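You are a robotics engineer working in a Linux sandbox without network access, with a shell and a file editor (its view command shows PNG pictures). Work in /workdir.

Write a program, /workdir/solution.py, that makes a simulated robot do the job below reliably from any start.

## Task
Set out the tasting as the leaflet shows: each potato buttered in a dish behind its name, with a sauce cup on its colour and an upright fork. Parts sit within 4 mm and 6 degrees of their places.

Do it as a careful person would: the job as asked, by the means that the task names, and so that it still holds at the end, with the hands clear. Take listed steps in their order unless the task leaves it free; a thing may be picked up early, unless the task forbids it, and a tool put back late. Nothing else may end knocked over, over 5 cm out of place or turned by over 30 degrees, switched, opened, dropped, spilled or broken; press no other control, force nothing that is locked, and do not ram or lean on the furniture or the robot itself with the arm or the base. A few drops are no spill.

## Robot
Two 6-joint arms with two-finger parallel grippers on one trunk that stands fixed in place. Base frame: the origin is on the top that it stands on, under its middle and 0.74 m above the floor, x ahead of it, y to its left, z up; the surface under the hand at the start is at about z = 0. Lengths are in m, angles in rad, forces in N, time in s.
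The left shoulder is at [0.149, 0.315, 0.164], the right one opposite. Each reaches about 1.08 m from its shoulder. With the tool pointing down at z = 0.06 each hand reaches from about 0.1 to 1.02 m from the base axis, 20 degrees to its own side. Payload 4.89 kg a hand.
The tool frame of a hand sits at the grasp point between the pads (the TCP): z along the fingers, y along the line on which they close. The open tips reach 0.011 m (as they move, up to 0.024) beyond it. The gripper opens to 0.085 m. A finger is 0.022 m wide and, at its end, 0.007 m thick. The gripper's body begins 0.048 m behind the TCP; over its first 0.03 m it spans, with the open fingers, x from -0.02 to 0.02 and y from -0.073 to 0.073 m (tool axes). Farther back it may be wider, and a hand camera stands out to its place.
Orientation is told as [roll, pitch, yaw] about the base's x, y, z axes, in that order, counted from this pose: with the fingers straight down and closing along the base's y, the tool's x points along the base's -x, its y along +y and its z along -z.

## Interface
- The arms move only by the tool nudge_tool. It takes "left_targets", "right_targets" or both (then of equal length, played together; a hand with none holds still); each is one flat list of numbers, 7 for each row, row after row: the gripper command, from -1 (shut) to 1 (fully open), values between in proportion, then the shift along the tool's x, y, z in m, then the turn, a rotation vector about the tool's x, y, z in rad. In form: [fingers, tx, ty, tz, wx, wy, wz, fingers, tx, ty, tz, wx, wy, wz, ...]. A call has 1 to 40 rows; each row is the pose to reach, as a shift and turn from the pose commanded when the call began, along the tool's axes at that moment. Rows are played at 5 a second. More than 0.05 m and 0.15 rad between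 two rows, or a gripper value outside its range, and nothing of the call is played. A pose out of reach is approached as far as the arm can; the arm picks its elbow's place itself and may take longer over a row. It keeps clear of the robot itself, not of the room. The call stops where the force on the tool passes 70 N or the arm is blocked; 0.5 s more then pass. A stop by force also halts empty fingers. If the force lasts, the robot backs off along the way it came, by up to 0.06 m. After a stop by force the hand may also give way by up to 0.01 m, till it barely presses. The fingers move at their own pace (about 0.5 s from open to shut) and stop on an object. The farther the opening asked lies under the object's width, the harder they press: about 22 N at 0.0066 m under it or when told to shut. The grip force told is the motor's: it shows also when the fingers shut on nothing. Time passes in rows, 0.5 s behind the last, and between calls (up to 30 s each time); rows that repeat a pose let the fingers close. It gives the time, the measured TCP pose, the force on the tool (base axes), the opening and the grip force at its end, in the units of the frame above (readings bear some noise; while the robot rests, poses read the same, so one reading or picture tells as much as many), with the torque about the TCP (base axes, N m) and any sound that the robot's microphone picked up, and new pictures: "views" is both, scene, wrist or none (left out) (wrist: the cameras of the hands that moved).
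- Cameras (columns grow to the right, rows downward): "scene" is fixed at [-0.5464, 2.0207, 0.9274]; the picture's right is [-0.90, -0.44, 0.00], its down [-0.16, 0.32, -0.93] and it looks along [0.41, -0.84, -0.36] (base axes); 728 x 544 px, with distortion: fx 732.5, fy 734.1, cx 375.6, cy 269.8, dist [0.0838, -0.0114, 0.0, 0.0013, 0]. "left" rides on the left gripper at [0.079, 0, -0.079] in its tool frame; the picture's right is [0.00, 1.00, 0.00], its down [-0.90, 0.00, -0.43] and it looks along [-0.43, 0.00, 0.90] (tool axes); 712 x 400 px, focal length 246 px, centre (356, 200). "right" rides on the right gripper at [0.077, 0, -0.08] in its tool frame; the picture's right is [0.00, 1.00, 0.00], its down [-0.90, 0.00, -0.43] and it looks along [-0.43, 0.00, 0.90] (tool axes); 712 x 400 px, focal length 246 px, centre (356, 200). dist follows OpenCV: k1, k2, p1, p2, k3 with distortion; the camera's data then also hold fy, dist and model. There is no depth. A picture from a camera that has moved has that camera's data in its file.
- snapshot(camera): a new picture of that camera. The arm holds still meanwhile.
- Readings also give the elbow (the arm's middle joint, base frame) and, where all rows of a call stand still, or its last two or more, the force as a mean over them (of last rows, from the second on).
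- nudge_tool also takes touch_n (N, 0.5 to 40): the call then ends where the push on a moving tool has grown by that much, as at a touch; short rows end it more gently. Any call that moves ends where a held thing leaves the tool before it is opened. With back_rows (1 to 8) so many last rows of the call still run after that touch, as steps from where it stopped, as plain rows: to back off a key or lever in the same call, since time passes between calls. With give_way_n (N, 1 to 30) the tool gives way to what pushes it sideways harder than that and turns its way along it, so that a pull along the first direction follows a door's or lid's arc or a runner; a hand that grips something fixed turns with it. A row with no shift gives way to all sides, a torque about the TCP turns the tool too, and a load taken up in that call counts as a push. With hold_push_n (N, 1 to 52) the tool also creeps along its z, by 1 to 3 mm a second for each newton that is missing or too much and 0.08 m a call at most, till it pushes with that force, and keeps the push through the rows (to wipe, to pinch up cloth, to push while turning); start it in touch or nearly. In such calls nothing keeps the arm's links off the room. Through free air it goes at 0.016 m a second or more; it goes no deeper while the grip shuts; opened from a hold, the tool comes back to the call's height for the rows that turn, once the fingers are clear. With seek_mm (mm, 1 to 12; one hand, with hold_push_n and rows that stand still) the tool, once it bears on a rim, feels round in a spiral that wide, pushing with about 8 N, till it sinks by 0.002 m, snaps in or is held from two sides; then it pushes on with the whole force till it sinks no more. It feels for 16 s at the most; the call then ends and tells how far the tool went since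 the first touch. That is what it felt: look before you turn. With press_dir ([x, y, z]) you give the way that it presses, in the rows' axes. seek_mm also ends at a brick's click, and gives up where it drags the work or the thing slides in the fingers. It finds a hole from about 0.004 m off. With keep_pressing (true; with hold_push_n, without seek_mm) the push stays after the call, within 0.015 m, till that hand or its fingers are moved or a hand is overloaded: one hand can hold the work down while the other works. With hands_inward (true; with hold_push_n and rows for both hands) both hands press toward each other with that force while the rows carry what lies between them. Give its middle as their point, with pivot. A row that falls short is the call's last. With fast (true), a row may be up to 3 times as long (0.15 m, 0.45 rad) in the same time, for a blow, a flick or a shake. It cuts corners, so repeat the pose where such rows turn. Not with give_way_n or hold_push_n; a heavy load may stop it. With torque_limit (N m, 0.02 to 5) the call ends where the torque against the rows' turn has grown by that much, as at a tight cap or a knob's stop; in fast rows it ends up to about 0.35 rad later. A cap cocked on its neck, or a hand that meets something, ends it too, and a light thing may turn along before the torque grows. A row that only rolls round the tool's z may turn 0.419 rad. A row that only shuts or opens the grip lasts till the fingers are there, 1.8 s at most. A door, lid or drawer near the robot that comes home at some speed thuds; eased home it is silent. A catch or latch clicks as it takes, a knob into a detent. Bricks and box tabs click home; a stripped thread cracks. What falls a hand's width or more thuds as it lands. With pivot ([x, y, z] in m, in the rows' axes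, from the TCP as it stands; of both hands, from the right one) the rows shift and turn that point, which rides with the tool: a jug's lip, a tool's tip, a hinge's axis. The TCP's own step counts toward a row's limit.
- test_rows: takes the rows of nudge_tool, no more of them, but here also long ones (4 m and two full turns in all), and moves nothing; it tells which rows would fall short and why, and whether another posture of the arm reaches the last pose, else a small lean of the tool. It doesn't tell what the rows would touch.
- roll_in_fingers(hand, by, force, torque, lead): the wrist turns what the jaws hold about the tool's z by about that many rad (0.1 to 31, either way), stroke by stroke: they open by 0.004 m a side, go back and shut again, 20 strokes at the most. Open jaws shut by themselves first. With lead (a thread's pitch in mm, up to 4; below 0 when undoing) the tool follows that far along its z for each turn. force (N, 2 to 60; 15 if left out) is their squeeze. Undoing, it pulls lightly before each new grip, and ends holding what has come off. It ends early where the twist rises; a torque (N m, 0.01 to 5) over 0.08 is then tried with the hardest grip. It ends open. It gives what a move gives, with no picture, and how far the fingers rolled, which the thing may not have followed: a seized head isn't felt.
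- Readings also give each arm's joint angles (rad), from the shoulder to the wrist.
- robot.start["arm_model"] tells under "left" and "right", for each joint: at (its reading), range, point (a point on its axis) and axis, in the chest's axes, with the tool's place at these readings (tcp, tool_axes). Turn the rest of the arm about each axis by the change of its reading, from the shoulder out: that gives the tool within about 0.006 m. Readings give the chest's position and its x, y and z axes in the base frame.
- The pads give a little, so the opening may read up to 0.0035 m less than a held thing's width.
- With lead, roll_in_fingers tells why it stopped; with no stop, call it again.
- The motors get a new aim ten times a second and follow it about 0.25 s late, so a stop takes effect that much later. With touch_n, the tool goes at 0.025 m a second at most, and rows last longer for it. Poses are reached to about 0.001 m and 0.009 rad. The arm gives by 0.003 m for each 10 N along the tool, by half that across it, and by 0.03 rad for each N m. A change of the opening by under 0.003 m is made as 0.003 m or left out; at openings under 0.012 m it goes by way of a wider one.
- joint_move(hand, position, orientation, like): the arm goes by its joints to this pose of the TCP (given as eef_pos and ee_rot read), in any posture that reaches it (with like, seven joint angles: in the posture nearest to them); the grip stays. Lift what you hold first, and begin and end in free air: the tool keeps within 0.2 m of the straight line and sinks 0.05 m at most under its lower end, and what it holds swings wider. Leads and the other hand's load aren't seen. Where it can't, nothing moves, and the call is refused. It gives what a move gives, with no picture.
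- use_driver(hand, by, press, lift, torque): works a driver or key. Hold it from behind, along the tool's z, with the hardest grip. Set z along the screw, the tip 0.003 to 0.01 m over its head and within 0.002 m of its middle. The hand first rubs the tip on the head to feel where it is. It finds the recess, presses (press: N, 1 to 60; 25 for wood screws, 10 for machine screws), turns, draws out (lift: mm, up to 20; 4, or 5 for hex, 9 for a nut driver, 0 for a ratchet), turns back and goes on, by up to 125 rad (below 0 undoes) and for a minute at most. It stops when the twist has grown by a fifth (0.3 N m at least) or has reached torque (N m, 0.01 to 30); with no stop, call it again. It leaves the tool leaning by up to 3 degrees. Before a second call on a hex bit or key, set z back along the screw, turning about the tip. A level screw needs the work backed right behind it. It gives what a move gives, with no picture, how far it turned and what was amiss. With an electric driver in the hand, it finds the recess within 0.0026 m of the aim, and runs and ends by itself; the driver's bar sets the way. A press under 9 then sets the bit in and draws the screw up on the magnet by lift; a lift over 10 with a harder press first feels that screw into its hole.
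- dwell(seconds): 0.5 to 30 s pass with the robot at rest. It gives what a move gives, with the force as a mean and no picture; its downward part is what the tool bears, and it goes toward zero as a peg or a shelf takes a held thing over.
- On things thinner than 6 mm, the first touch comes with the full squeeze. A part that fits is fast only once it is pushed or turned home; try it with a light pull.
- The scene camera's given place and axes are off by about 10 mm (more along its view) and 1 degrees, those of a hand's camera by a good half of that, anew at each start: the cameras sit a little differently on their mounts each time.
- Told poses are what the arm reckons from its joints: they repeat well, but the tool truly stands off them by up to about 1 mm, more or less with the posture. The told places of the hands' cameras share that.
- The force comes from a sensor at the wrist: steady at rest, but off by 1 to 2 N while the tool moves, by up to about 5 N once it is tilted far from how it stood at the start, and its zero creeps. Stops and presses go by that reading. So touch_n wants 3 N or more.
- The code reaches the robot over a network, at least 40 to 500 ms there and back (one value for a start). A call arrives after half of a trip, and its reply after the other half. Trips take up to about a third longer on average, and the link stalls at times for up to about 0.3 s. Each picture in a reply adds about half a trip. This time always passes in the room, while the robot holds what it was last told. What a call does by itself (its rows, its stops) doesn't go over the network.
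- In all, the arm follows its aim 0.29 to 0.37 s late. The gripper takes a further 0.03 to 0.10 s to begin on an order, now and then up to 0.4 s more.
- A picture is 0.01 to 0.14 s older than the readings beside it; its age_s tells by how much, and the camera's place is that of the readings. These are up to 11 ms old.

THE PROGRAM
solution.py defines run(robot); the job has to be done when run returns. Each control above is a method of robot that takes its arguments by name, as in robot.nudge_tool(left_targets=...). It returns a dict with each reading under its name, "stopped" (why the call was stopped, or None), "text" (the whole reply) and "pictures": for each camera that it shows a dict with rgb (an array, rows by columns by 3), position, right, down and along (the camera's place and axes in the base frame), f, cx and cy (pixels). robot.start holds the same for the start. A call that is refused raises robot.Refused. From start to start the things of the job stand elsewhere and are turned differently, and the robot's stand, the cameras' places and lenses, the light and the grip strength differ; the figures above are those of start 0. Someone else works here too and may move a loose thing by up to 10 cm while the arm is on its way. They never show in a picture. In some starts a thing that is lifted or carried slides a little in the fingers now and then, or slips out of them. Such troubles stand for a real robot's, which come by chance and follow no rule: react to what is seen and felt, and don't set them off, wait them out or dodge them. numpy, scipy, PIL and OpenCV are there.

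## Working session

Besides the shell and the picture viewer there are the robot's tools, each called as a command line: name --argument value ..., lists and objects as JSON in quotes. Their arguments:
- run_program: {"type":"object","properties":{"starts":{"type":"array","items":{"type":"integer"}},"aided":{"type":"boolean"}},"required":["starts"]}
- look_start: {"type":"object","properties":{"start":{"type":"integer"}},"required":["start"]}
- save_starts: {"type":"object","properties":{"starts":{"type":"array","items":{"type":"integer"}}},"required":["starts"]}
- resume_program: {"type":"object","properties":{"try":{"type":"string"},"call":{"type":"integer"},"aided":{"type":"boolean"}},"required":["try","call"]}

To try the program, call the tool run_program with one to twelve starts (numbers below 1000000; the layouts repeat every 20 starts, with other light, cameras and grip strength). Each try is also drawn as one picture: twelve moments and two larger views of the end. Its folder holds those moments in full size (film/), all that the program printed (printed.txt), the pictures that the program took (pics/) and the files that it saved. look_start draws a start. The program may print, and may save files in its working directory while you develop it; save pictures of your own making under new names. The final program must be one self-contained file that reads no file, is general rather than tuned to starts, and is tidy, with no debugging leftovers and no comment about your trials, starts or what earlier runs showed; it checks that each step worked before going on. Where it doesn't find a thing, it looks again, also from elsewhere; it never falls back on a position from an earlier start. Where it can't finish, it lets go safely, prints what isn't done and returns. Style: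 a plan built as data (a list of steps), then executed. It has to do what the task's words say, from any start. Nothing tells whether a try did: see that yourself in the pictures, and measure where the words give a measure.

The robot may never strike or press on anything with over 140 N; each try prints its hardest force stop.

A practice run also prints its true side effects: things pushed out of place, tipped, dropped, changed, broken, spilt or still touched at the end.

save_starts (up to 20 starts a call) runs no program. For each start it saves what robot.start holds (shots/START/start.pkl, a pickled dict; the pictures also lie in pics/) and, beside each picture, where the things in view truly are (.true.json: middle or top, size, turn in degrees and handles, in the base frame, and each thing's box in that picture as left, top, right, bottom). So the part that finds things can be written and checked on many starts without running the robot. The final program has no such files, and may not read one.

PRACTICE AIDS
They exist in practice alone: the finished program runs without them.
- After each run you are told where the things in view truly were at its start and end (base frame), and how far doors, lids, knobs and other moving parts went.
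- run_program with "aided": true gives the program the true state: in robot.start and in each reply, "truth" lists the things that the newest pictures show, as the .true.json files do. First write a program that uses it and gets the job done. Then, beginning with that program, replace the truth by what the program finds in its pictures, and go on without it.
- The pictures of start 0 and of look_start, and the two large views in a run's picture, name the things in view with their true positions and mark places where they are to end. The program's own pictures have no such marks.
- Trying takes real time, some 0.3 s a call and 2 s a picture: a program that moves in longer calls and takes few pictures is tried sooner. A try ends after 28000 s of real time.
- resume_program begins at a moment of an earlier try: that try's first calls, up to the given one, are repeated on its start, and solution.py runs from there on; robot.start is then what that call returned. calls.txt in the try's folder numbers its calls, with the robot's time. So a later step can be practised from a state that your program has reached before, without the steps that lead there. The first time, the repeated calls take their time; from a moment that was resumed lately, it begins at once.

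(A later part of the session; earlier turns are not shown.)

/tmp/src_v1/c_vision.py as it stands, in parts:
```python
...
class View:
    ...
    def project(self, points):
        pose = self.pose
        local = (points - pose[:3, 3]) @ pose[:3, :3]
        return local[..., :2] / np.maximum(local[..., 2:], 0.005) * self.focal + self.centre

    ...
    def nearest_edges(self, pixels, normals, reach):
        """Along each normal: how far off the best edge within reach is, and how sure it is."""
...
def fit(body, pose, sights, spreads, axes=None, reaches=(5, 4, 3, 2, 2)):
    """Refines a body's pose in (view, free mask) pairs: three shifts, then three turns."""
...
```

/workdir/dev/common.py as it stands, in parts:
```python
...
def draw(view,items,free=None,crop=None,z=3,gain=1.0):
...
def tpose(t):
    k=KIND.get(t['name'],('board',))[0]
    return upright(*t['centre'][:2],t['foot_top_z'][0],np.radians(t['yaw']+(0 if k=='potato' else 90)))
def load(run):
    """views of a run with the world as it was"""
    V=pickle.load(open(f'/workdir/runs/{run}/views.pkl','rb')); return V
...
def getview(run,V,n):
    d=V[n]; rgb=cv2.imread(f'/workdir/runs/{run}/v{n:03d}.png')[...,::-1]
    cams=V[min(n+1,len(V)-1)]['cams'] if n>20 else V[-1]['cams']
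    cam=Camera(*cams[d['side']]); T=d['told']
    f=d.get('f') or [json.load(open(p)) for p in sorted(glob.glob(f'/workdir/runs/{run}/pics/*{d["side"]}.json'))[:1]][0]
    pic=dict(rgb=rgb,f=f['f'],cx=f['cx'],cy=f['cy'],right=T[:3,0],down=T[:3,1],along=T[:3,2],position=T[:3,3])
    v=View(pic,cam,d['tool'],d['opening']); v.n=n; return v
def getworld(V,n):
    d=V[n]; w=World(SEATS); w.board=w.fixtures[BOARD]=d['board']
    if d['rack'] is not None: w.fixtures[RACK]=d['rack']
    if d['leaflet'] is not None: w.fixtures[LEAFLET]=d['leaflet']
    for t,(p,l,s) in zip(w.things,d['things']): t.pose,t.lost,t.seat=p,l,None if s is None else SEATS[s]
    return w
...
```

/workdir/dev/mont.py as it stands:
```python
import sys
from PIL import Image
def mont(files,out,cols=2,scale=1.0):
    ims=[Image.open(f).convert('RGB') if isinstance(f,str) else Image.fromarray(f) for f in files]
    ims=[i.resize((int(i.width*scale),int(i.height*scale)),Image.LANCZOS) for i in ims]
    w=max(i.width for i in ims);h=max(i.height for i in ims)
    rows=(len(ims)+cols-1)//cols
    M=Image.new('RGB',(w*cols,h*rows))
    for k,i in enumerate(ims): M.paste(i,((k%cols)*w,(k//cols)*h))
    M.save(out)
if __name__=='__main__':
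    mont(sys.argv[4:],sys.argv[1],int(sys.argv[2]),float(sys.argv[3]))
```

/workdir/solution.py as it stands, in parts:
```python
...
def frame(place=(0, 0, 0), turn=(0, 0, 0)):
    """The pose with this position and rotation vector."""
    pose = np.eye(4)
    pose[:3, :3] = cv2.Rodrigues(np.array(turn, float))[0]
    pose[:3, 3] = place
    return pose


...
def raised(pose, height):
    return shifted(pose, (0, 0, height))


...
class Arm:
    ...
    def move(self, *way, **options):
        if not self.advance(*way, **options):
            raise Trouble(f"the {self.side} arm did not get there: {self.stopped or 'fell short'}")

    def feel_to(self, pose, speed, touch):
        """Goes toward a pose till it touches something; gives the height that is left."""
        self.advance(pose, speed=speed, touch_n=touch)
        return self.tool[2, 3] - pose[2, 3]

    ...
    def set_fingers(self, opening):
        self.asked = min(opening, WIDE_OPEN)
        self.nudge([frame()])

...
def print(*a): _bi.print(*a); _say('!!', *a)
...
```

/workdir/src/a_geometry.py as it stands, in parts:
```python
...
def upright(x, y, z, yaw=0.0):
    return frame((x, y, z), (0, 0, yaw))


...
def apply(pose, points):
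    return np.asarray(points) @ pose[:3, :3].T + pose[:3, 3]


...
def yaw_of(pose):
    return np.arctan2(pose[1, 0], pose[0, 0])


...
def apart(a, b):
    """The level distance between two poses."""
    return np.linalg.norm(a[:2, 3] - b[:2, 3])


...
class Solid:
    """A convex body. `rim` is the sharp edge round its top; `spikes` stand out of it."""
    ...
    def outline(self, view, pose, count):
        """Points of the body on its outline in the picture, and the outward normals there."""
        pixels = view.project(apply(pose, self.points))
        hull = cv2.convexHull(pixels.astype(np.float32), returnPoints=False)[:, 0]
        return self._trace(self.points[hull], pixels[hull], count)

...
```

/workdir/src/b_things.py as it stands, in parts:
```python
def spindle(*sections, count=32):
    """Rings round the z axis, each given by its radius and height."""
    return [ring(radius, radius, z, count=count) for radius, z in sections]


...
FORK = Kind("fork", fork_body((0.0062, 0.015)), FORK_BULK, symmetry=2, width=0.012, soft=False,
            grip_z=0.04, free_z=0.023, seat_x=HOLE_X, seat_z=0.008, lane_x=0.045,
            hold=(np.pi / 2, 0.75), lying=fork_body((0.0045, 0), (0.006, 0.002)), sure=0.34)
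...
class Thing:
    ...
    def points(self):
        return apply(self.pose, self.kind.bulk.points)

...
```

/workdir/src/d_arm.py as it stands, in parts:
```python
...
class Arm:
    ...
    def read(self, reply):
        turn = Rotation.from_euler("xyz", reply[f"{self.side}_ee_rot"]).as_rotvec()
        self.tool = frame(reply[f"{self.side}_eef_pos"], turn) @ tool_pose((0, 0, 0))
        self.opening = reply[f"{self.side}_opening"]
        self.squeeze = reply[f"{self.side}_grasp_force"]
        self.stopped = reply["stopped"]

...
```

```bash
cd /workdir && awk '/== setting out the dish at RUSSET/,/== setting out the potato at RUSSET/' runs/018_start7/out.txt | cut -c1-200;  awk '/== setting out the sauce cup at RED/,/== setting out the sauce cup at RUSSET/' runs/018_start6/out.txt | cut -c1-200
```

```text
== setting out the dish at RUSSET
  grasp left cost 0.01 tilt 0.15 side -0 spin 0 w 0.0576 open 0.0736 0.1s
   #81 t162.6 l n11 [401.4 372.9  94.1] [0.0, 0.148, 0.045] ask 73.6 op 74.0/0.1 F[0.4, -0.2, 0.4] 
  view 28
  track the white dish ok [0.93, 0.93] moved [-0.   0.2  0. ]  | err [ 48.1 307.8 -16.9] 2.5 tilt 0
  track the pink sauce cup ok [0.84, 0.84] moved [-0.2  0.6  0. ]  
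  track the orange sauce cup ok [0.79, 0.79] moved [-0.1  0.5  0. ]  | err [ 0.3  1.  -0. ] -0.2 tilt 0
   #83 t167.7 l n20 [401.3 372.6  34.2] [0.0, 0.15, 0.028] ask 73.6 op 74.0/0.1 F[-0.1, -0.7, 1.3] 
  view 29
  track the white dish LOST [0.07, 0.22] moved [0. 0. 0.]  | err [ 48.1 307.8 -16.9] 2.5 tilt 0
   #85 t169.7 l n5 [401.  372.5  93.6] [0.0, 0.15, 0.028] ask 73.6 op 74.0/0.1 F[0.5, -0.4, -0.3] 
!! setting out the dish at RUSSET: the white dish is not between the fingers
   #86 t171.8 l n7 [410.  302.9 189.1] [0.0, 0.061, -0.005] ask 85.0 op 85.2/0.0 F[0.0, 0.5, -0.3] 
  view 30
   #88 t173.9 l n6 [459.3 372.6 178.3] [0.002, 0.363, -0.002] ask 85.0 op 85.2/0.2 F[0.4, -0.5, 1.0] 
  view 31
   #90 t176.0 l n6 [409.9 442.8 188. ] [0.003, 0.054, 0.0] ask 85.0 op 85.2/0.1 F[0.4, -0.1, 0.3] 
  view 32
  track the pink sauce cup ok [0.96, 0.96, 0.96, 0.96] moved [ 0.1 -0.2  0. ]  
  track the white sauce cup ok [0.87, 0.87, 0.87, 0.87] moved [0.1 0.4 0. ]  | err [0.5 0.5 0.2] 0.4 tilt 0
  track the orange sauce cup ok [0.93, 0.93, 0.93, 0.93] moved [ 0.2 -0.2  0. ]  | err [ 0.4  0.8 -0. ] -0.2 tilt 0
  cand the white dish 11.9s 0.78@32,35 0.77@32,35 0.70@32,35 0.68@32,36 0.67@32,35 0.66@32,36 0.64@33,36 0.47@52,17 0.46@52,19 0.42@52,18 0.39@31,46 0.38@56,14 0.35@31,46
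  found the white dish [315.6 354.3   5. ] yaw 1.1 lean 0.0 | err [-35.4 289.3 -15.8] 2.1 tilt 0
  grasp left cost 0.01 tilt 0.15 side -0 spin 0 w 0.0576 open 0.0736 0.0s
   #93 t191.7 l n9 [317.3 354.   96. ] [-0.005, 0.148, 0.021] ask 73.6 op 74.0/0.0 F[0.3, 0.3, 0.8] 
  view 33
  track the white dish ok [0.93, 0.93] moved [-0.5 -0.6  0. ]  | err [-35.9 288.7 -15.8] 2.1 tilt 0
   #95 t197.0 l n21 [317.8 353.8  34.4] [-0.005, 0.148, 0.021] ask 73.6 op 74.0/0.0 F[0.8, -0.2, 0.6] 
  view 34
  track the white dish ok [0.78, 0.78] moved [-0.1 -0.5  0. ]  | err [-35.9 288.2 -15.8] 2.3 tilt 0
   #97 t198.4 l n2 [316.8 353.6  35.1] [0.003, 0.15, 0.023] ask 73.6 op 74.0/0.1 F[0.8, -0.2, 0.5] 
   #98 t199.6 l n1 [317.  353.6  35.6] [0.003, 0.15, 0.023] ask 60.6 op 61.2/0.1 F[0.7, -0.5, 0.6] 
   #99 t200.7 l n1 [317.1 353.6  35.8] [0.003, 0.15, 0.023] ask 51.6 op 58.0/20.6 F[0.6, -0.1, 0.5] 
   #100 t204.8 l n17 [354.3 147.8  75.1] [0.005, 0.152, -0.01] ask 51.6 op 58.0/20.1 F[0.5, -0.2, -0.2] 
  view 35
  hold unmoved 0.69 [0.72, 0.99, 0.85, 0.87] slid [-0.3 -0.3 -0.5] [0.  0.6 0. ] | err [ 1.  82.6 23.7] 0.4 tilt 0
  boardfit n 76 0.97 [-0.6 -0. ]
   #102 t206.4 l n3 [355.3 149.   64.4] [-0.007, 0.14, -0.019] ask 51.6 op 58.0/20.5 F[0.6, -0.4, 0.2] 
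   #103 t210.1 l n15 [355.2 149.   51.8] [0.002, 0.145, -0.019] ask 51.6 op 58.0/19.9 F[0.6, -0.1, 1.8] 
   #104 t211.2 l n1 [355.1 148.9  51.8] [0.005, 0.136, -0.019] ask 63.6 op 63.9/0.1 F[0.7, -0.2, 0.9] 
   #105 t212.9 l n5 [355.4 149.3 111.4] [0.005, 0.136, -0.018] ask 63.6 op 63.9/0.1 F[0.7, 0.0, 0.3] 
  view 36
  track the white dish ok [0.91, 0.91] moved [0.4 0.5 0. ] SEAT 0.7mm 0.3deg | err [ 2.5 84.2 -0.8] -0.1 tilt 0
== setting out the potato at RUSSET
== setting out the sauce cup at RED
  grasp left cost 0.00 tilt 0.15 side -0 spin 0 w 0.0411 open 0.0571 0.2s
   #267 t568.3 l n17 [474.2 492.8 100.4] [-0.005, 0.154, -0.005] ask 57.1 op 56.9/0.1 F[-0.1, -0.1, 0.3] 
  view 78
  track the white sauce cup ok [0.88, 0.88] moved [-0.5 -0.1  0. ]  | err [ 0.4 -0.1  0.2] 3.9 tilt 0
   #269 t573.6 l n19 [473.7 493.1  43.7] [0.0, 0.146, -0.004] ask 57.1 op 56.9/0.1 F[-0.2, -0.2, 0.9] 
  view 79
  track the white sauce cup LOST [0.22, 0.27] moved [0. 0. 0.]  | err [ 50.4 -13.1   0.2] 2.9 tilt 0
   #271 t576.2 l n5 [473.2 492.9 103.6] [0.0, 0.146, -0.004] ask 57.1 op 56.9/0.1 F[-0.3, -0.1, 0.1] 
!! setting out the sauce cup at RED: the white sauce cup is not between the fingers
   #272 t578.7 l n8 [439.9 422.9 186.1] [0.002, -0.194, 0.0] ask 85.0 op 84.8/0.1 F[-0.1, 0.4, 0.6] 
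  view 80
   #274 t581.3 l n6 [490.4 493.1 187.5] [-0.006, 0.105, 0.0] ask 85.0 op 84.8/0.1 F[0.0, -0.4, 0.3] 
  view 81
   #276 t583.9 l n6 [439.6 561.8 186.4] [0.002, -0.195, 0.0] ask 85.0 op 84.8/0.1 F[-0.1, 0.4, 0.4] 
  view 82
  cand the white sauce cup 1.9s 0.86@42,51 0.85@42,51 0.78@42,51 0.76@42,51
  found the white sauce cup [422.  505.9   5.7] yaw 0.5 lean 0.0 | err [ 1.  -0.1  1.6] 3.5 tilt 0
  grasp left cost 0.00 tilt 0.15 side -0 spin 0 w 0.0411 open 0.0571 0.1s
   #279 t589.3 l n8 [423.4 506.8 104.6] [0.0, 0.152, 0.009] ask 57.1 op 56.9/0.0 F[0.0, -0.4, 0.3] 
  view 83
  track the white sauce cup ok [0.9, 0.9] moved [-0.6 -0.1  0. ]  | err [ 0.3 -0.2  1.6] 3.5 tilt 0
   #281 t594.9 l n20 [422.7 505.7  45. ] [0.002, 0.15, 0.009] ask 57.1 op 56.9/0.0 F[-0.1, -0.4, 0.5] 
  view 84
  track the white sauce cup ok [0.89, 0.89] moved [-0.6 -0.1  0. ]  | err [-0.3 -0.4  1.6] 3.5 tilt 0
   #283 t596.8 l n2 [422.4 505.8  44. ] [0.0, 0.15, 0.009] ask 57.1 op 56.9/0.1 F[-0.5, -0.1, 0.9] 
   #284 t598.1 l n1 [422.4 505.8  44. ] [0.002, 0.15, 0.011] ask 42.2 op 42.0/0.1 F[-0.3, -0.2, 0.9] 
   #285 t599.8 l n1 [422.4 505.8  44.1] [0.002, 0.15, 0.011] ask 39.9 op 40.4/2.7 F[-0.1, -0.1, 1.4] 
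   #286 t606.4 l n28 [299.1  58.8  81.7] [-0.003, 0.146, -0.045] ask 39.9 op 40.4/2.6 F[-0.5, -0.3, 0.0] 
  view 85
  hold unmoved 0.81 [0.84, 0.9, 0.81, 0.77] slid [0. 0. 0.] [0. 0. 0.] | err [-0.2 -0.2  0.6] 3.4 tilt 0
  boardfit n 28 0.99 [ 0.1 -0.2]
   #288 t608.4 l n3 [299.   58.6  69.5] [0.004, 0.152, -0.046] ask 39.9 op 40.4/2.2 F[-0.3, -0.1, 0.4] 
   #289 t612.5 l n16 [300.2  58.7  56. ] [0.004, 0.152, -0.046] ask 39.9 op 40.4/2.2 F[-0.2, 0.1, 0.1] stopped in row 16 (left hand): the force on the tool changed by as much as was asked; the command
   #290 t613.8 l n1 [300.2  58.8  56. ] [0.004, 0.152, -0.046] ask 47.1 op 46.8/0.1 F[-0.1, -0.2, 0.3] 
   #291 t615.7 l n5 [300.3  58.5 116.2] [0.004, 0.152, -0.046] ask 47.1 op 46.8/0.0 F[-0.3, 0.1, 0.3] 
  view 86
  track the white sauce cup ok [0.75, 0.76] moved [1.6 0.2 0. ] SEAT 1.6mm 0.0deg | err [ 0.7 -0.2 -0.1] 4.4 tilt 0
== setting out the sauce cup at RUSSET
```

```bash
cd /workdir && cat dev/common.py && python - <<'E'
import cv2, numpy as np
r='runs/018_start7/'
ims=[cv2.imread(r+f'v{n:03d}.png') for n in (85,86,87,88,90,91,94,95)]
cr=[cv2.resize(i[0:330,256:456],None,fx=1.6,fy=1.6,interpolation=cv2.INTER_CUBIC) for i in ims]
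m=np.vstack([np.hstack(cr[:4]),np.hstack(cr[4:])])
cv2.imwrite('/tmp/m.png',np.clip(m*1.3,0,255).astype(np.uint8))
E
```

```text
import pickle,glob,time,sys
import numpy as np
from mont import mont
np.set_printoptions(precision=2,suppress=True,linewidth=170)
for f in sorted(glob.glob('/workdir/src/[a-z]_*.py')): exec(compile(open(f).read(),f,'exec'))
def oldview(l,cam):
    T=np.eye(4);T[:3,:3]=l['R'];T[:3,3]=l['p']; return View(l['pic'],cam,T,l['open'])
def draw(view,items,free=None,crop=None,z=3,gain=1.0):
    im=np.clip(view.rgb*255*gain,0,255).astype(np.uint8)
    if free is not None:
        e=cv2.Canny((free*255).astype(np.uint8),10,20)>0; im[e]=(0,80,255)
    im=cv2.resize(im,None,fx=z,fy=z,interpolation=cv2.INTER_CUBIC)
    for pts,col in items:
        for u,v in (view.project(pts)+.5)*z-.5: cv2.circle(im,(int(round(u)),int(round(v))),1 if z>1 else 0,col,-1)
    if crop is not None:
        c=(view.project(np.array(crop[0]))*z).astype(int); r=int(crop[1]*z)
        im=cv2.getRectSubPix(im,(2*r,2*r),(float(c[0]),float(c[1])))
    return im
def mountvec(c): return np.r_[c.mount[:3,3],turn_of(c.mount)]*1000
KIND={'oval dish':('dish','white'),'butter cube':('butter','yellow'),'tasting fork':('fork','brown')}
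for c in ('russet','red','gold','purple'): KIND[f'baked {c} potato']=('potato',c)
for c in ('orange','white','green','pink'): KIND[f'{c} sauce cup']=('cup',c)
def tpose(t):
    k=KIND.get(t['name'],('board',))[0]
    return upright(*t['centre'][:2],t['foot_top_z'][0],np.radians(t['yaw']+(0 if k=='potato' else 90)))
def load(run):
    """views of a run with the world as it was"""
    V=pickle.load(open(f'/workdir/runs/{run}/views.pkl','rb')); return V
import json,os
def getview(run,V,n):
    d=V[n]; rgb=cv2.imread(f'/workdir/runs/{run}/v{n:03d}.png')[...,::-1]
    cams=V[min(n+1,len(V)-1)]['cams'] if n>20 else V[-1]['cams']
    cam=Camera(*cams[d['side']]); T=d['told']
    f=d.get('f') or [json.load(open(p)) for p in sorted(glob.glob(f'/workdir/runs/{run}/pics/*{d["side"]}.json'))[:1]][0]
    pic=dict(rgb=rgb,f=f['f'],cx=f['cx'],cy=f['cy'],right=T[:3,0],down=T[:3,1],along=T[:3,2],position=T[:3,3])
    v=View(pic,cam,d['tool'],d['opening']); v.n=n; return v
def getworld(V,n):
    d=V[n]; w=World(SEATS); w.board=w.fixtures[BOARD]=d['board']
    if d['rack'] is not None: w.fixtures[RACK]=d['rack']
    if d['leaflet'] is not None: w.fixtures[LEAFLET]=d['leaflet']
    for t,(p,l,s) in zip(w.things,d['things']): t.pose,t.lost,t.seat=p,l,None if s is None else SEATS[s]
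    return w
def verbose():
    f=World.candidates
    def g(w,thing,*a):
        r=f(w,thing,*a); print('  cand',thing,*dict.fromkeys(f"{s:.2f}@{p[0,3]*100:.0f},{p[1,3]*100:.0f}" for s, p in sorted(r, key=lambda i: -i[0])[:14] if s > .3)); return r
    World.candidates=g
```

View /tmp/m.png

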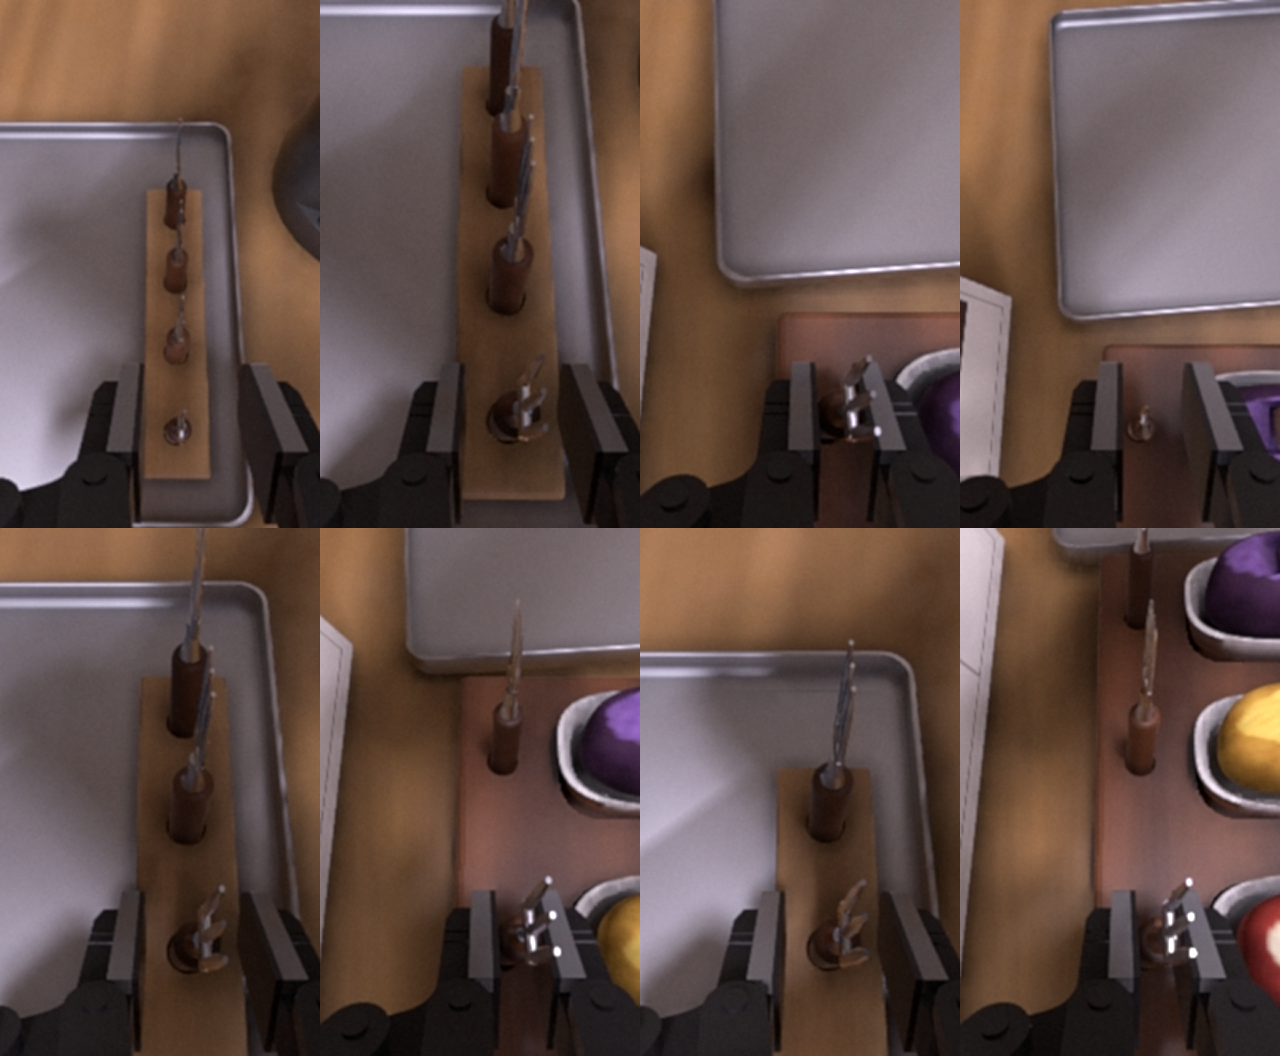

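```bash
cd /workdir && sed -n 300,330p runs/018_start7/calls.txt | cut -c1-120 && cat > dev/x1.py <<'E'

def run(robot):
    arm = Arm(robot, 'right'); arm.asked = 0.028
    def yaw(tag):
        o = robot.snapshot(camera='right')
        T = [x for x in o['truth'] if 'fork' in x['name']]
        x = min(T, key=lambda x: np.linalg.norm(np.array(x['centre'][:2]) - arm.tool[:2, 3]))
        return f"{tag} {x['yaw']:.0f}"
    home = arm.tool.copy()
    for dy in (0, 0, 0.001, -0.001, 0.0005, -0.0005):
        out = [f'dy {dy}']
        arm.move(home @ frame((0, dy, 0)), speed=0.02); out.append(yaw('at'))
        arm.set_fingers(0.015); arm.set_fingers(0.006); out.append(yaw('shut'))
        t = arm.tool.copy()
        arm.move(raised(t, 0.04), speed=0.12); out.append(yaw('lift'))
        robot.dwell(seconds=6); out.append(yaw('wait'))
        arm.feel_to(t, 0.01, 8); out.append(yaw('down'))
        arm.set_fingers(0.018); out.append(yaw('open'))
        arm.set_fingers(0.028)
        print(*out)
E
cat src/[a-z]_*.py dev/x1.py > solution.py
```

```text
300 574.3 s nudge_tool
301 575.4 s nudge_tool
302 577.1 s nudge_tool
303 577.2 s snapshot
304 582.5 s nudge_tool
305 582.6 s test_rows
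306 587.8 s nudge_tool
307 587.9 s snapshot
308 594.9 s nudge_tool
309 595.0 s snapshot
310 596.3 s nudge_tool
311 597.4 s nudge_tool
312 598.8 s nudge_tool
313 604.1 s nudge_tool
314 604.1 s snapshot
315 605.6 s nudge_tool
316 611.3 s nudge_tool
317 612.4 s nudge_tool
318 614.5 s nudge_tool
319 614.6 s snapshot
320 615.0 s test_rows
321 618.2 s nudge_tool
322 618.2 s snapshot
323 625.2 s nudge_tool
324 625.3 s snapshot
325 626.6 s nudge_tool
326 627.7 s nudge_tool
327 628.8 s nudge_tool
328 635.1 s nudge_tool
329 635.1 s snapshot
330 636.6 s nudge_tool
```

resume_program --try "018_start7" --call 310 --aided true

```text
start 7: the program ran to its end; ended at 714 s after 84 calls; force stops 0; side effects: none; picture: runs/019_start7/film.png
truly, at the start (base frame, m): tasting board middle [0.326, 0.023, 0.012], turned -91.0 degrees; oval dish middle [0.263, 0.282, 0.013], turned -88.0 degrees; baked russet potato middle [0.408, -0.23, 0.021], turned 8.0 degrees; butter cube middle [0.27, -0.402, 0.013], turned -83.0 degrees; orange sauce cup middle [0.295, 0.452, 0.021], turned -90.0 degrees; tasting fork middle [0.196, -0.238, 0.055], turned -86.0 degrees; oval dish middle [0.263, 0.372, 0.013], turned -93.0 degrees; baked red potato middle [0.296, -0.237, 0.021], turned 1.0 degrees; butter cube middle [0.326, -0.399, 0.013], turned -90.0 degrees; white sauce cup middle [0.439, 0.452, 0.021], turned -90.0 degrees; tasting fork middle [0.199, -0.282, 0.055], turned -86.0 degrees; oval dish middle [0.399, 0.282, 0.013], turned -91.0 degrees; baked gold potato middle [0.413, -0.312, 0.021], turned 6.0 degrees; butter cube middle [0.382, -0.395, 0.013], turned -85.0 degrees; green sauce cup middle [0.223, 0.452, 0.021], turned -90.0 degrees; tasting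 fork middle [0.202, -0.326, 0.055], turned -86.0 degrees
truly, at the end (base frame, m): tasting board middle [0.326, 0.023, 0.012], turned -91.0 degrees; oval dish middle [0.349, -0.104, 0.029], turned -91.0 degrees; baked russet potato middle [0.354, 0.148, 0.042], turned 0.0 degrees; butter cube middle [0.349, -0.103, 0.062], turned -91.0 degrees; tasting fork middle [0.195, -0.238, 0.055], turned -95.0 degrees; oval dish middle [0.351, 0.065, 0.029], turned -91.0 degrees; baked red potato middle [0.352, 0.064, 0.042], turned 0.0 degrees; butter cube middle [0.353, 0.064, 0.062], turned -91.0 degrees; white sauce cup middle [0.267, 0.065, 0.033], turned -91.0 degrees; tasting fork middle [0.198, -0.282, 0.055], turned -86.0 degrees; oval dish middle [0.35, -0.02, 0.029], turned -91.0 degrees; baked gold potato middle [0.352, -0.02, 0.042], turned -1.0 degrees; butter cube middle [0.354, 0.149, 0.062], turned -91.0 degrees; tasting fork middle [0.201, -0.326, 0.055], turned -86.0 degrees; oval dish middle [0.353, 0.149, 0.029], turned -91.0 degrees; baked purple potato middle [0.351, -0.103, 0.042], turned -2.0 degrees
dy 0 at -86 shut -86 lift -86 wait -86 down -86 open -86
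dy 0 at -86 shut -86 lift -86 wait -86 down -86 open -86
dy 0.001 at -86 shut -86 lift -86 wait -86 down -86 open -86
dy -0.001 at -86 shut -86 lift -86 wait -86 down -93 open -93
dy 0.0005 at -93 shut -94 lift -94 wait -94 down -94 open -94
dy -0.0005 at -94 shut -95 lift -95 wait -95 down -95 open -95
```

```bash
cd /workdir/dev && cat > t5.py <<'E'
exec(open('common.py').read())
import re
def forkviews(run):
    L=open(f'/workdir/runs/{run}/out.txt').read().split('== ')
    out=[]
    for s in L:
        if s.startswith('setting out the fork'):
            n=[int(x) for x in re.findall(r'view (\d+)',s)]
            if len(n)==4: out.append(n)
    return out
if __name__=='__main__':
    rows=[]
    for run in ('018_start10','018_start31','018_start6','018_start7'):
        V=load(run); row=[]
        for n in forkviews(run)[:3]:
            for k in n[1:3]:
                v=getview(run,V,k)
                T=[t for t in V[k]['truth'] if 'fork' in t['name']]
                t=min(T,key=lambda t:np.linalg.norm(np.array(t['centre'])-v.tool[:3,3]))
                P=tpose(t)
                row.append(draw(v,[],None,(apply(P,(0,0,0.08)),42),2.5,1.3))
        rows.append(np.hstack(row))
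    cv2.imwrite('/tmp/m.png',np.vstack(rows)[...,::-1])
E
python t5.py
```

```text
(no output)
```

View /tmp/m.png

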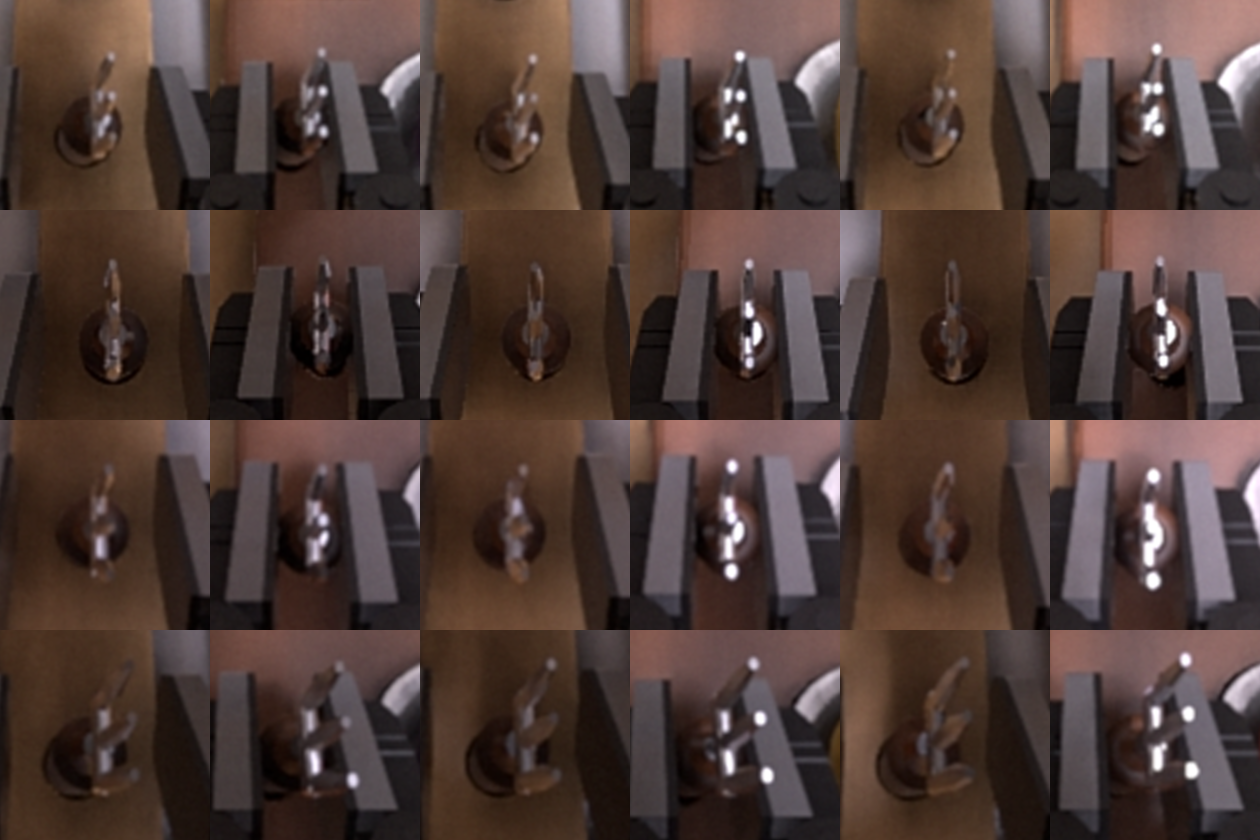

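```bash
cd /workdir/dev && cat > t6.py <<'E'
exec(open('t5.py').read().split("if __name__")[0])
class Group:
    def __init__(s,parts):
        s.parts=parts; s.points=np.vstack([p.points for p in parts]); s.middle=(s.points.min(0)+s.points.max(0))/2
    def edges(s,view,pose,count):
        return tuple(np.vstack(p) for p in zip(*[p.outline(view,pose,count//3) for p in s.parts]))
tine=np.vstack(spindle((0.001,0.071),(0.001,0.088),(0.0004,0.095),count=12))
bar=apply(frame((0,0,0.0705),(np.pi/2,0,0)),np.vstack(spindle((0.0012,-0.0055),(0.0012,0.0055),count=12)))
HEAD=Group([Solid(tine+(0,y,0)) for y in (-0.005,0,0.005)]+[Solid(bar)])
def score(v,P):
    pts,nr=HEAD.edges(v,P,120); off,sure=v.nearest_edges(v.project(apply(P,pts)),nr,2.5)
    return np.mean(sure*np.exp(-(off/1.0)**2))
def measure(v,P0):
    free=np.ones(v.rgb.shape[:2],np.float32); res=[]
    for dx,dy,a in itertools.product((-.0012,-.0006,0,.0006,.0012),(-.001,0,.001),(-.08,0,.08)):
        P=fit(HEAD,P0@upright(dx,dy,0,a),[(v,free)],[.001,.001,0.0005,0.01,0.01,0.15],reaches=(3,2,2,1.5))
        res.append((score(v,P),P))
    return max(res,key=itemgetter(0))
if __name__=='__main__':
  rows=[]
  for run in ('018_start10','018_start31','018_start6','018_start7'):
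    V=load(run); row=[]
    for n in forkviews(run)[:3]:
        for k in n[1:3]:
            v=getview(run,V,k)
            T=[t for t in V[k]['truth'] if 'fork' in t['name']]
            t=min(T,key=lambda t:np.linalg.norm(np.array(t['centre'])-v.tool[:3,3]))
            P=tpose(t); w=getworld(V,k)
            th=min([x for x in w.things if x.kind is FORK],key=lambda x:apart(x.pose,P))
            s,Q=measure(v,th.pose)
            print(run,k,f'{s:.2f} true {np.degrees(yaw_of(P)):.0f} prior {np.degrees(yaw_of(th.pose)):.1f} est {np.degrees(yaw_of(Q)):.1f} err {np.degrees(yaw_of(Q)-yaw_of(P)):.1f}')
            row.append(draw(v,[(apply(Q,HEAD.edges(v,Q,60)[0]),(0,255,0))],None,(apply(P,(0,0,0.08)),35),3,1.3))
    rows.append(np.hstack(row))
  cv2.imwrite('/tmp/m.png',np.vstack(rows)[...,::-1])
E
python t6.py
```

```text
018_start10 85 0.49 true -8 prior -7.4 est -8.6 err -0.6
018_start10 86 0.47 true -1 prior -0.7 est -0.8 err 0.2
018_start10 89 0.49 true -8 prior -7.4 est -7.1 err 0.9
018_start10 90 0.47 true -1 prior -0.5 est -0.9 err 0.1
018_start10 93 0.49 true -8 prior -7.4 est -8.7 err -0.7
018_start10 94 0.36 true -1 prior -0.7 est -3.0 err -2.0
018_start31 81 0.53 true -1 prior -1.0 est -0.8 err 0.2
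018_start31 82 0.48 true 4 prior 3.7 est 2.1 err -1.9
018_start31 85 0.56 true -1 prior -1.0 est -0.6 err 0.4
018_start31 86 0.36 true 4 prior 3.6 est 0.6 err -3.4
018_start31 89 0.51 true -1 prior -1.0 est 0.2 err 1.2
018_start31 90 0.35 true 5 prior 3.3 est 2.5 err -2.5
018_start6 92 0.47 true -2 prior -1.8 est -1.6 err 0.4
018_start6 93 0.38 true -3 prior -2.6 est -3.0 err 0.0
018_start6 96 0.48 true -2 prior -1.8 est -2.0 err 0.0
018_start6 97 0.37 true -3 prior -2.6 est -4.5 err -1.5
018_start6 100 0.49 true -2 prior -1.8 est -3.0 err -1.0
018_start6 101 0.36 true -3 prior -2.8 est -3.8 err -0.8
018_start7 86 0.44 true 4 prior 3.8 est 3.1 err -0.9
018_start7 87 0.36 true 3 prior -0.9 est 3.6 err 0.6
018_start7 90 0.48 true 4 prior 3.8 est 4.4 err 0.4
018_start7 91 0.37 true 3 prior -0.7 est 2.7 err -0.3
018_start7 94 0.54 true 4 prior 3.8 est 3.9 err -0.1
018_start7 95 0.32 true -1 prior -0.8 est -0.3 err 0.7
```

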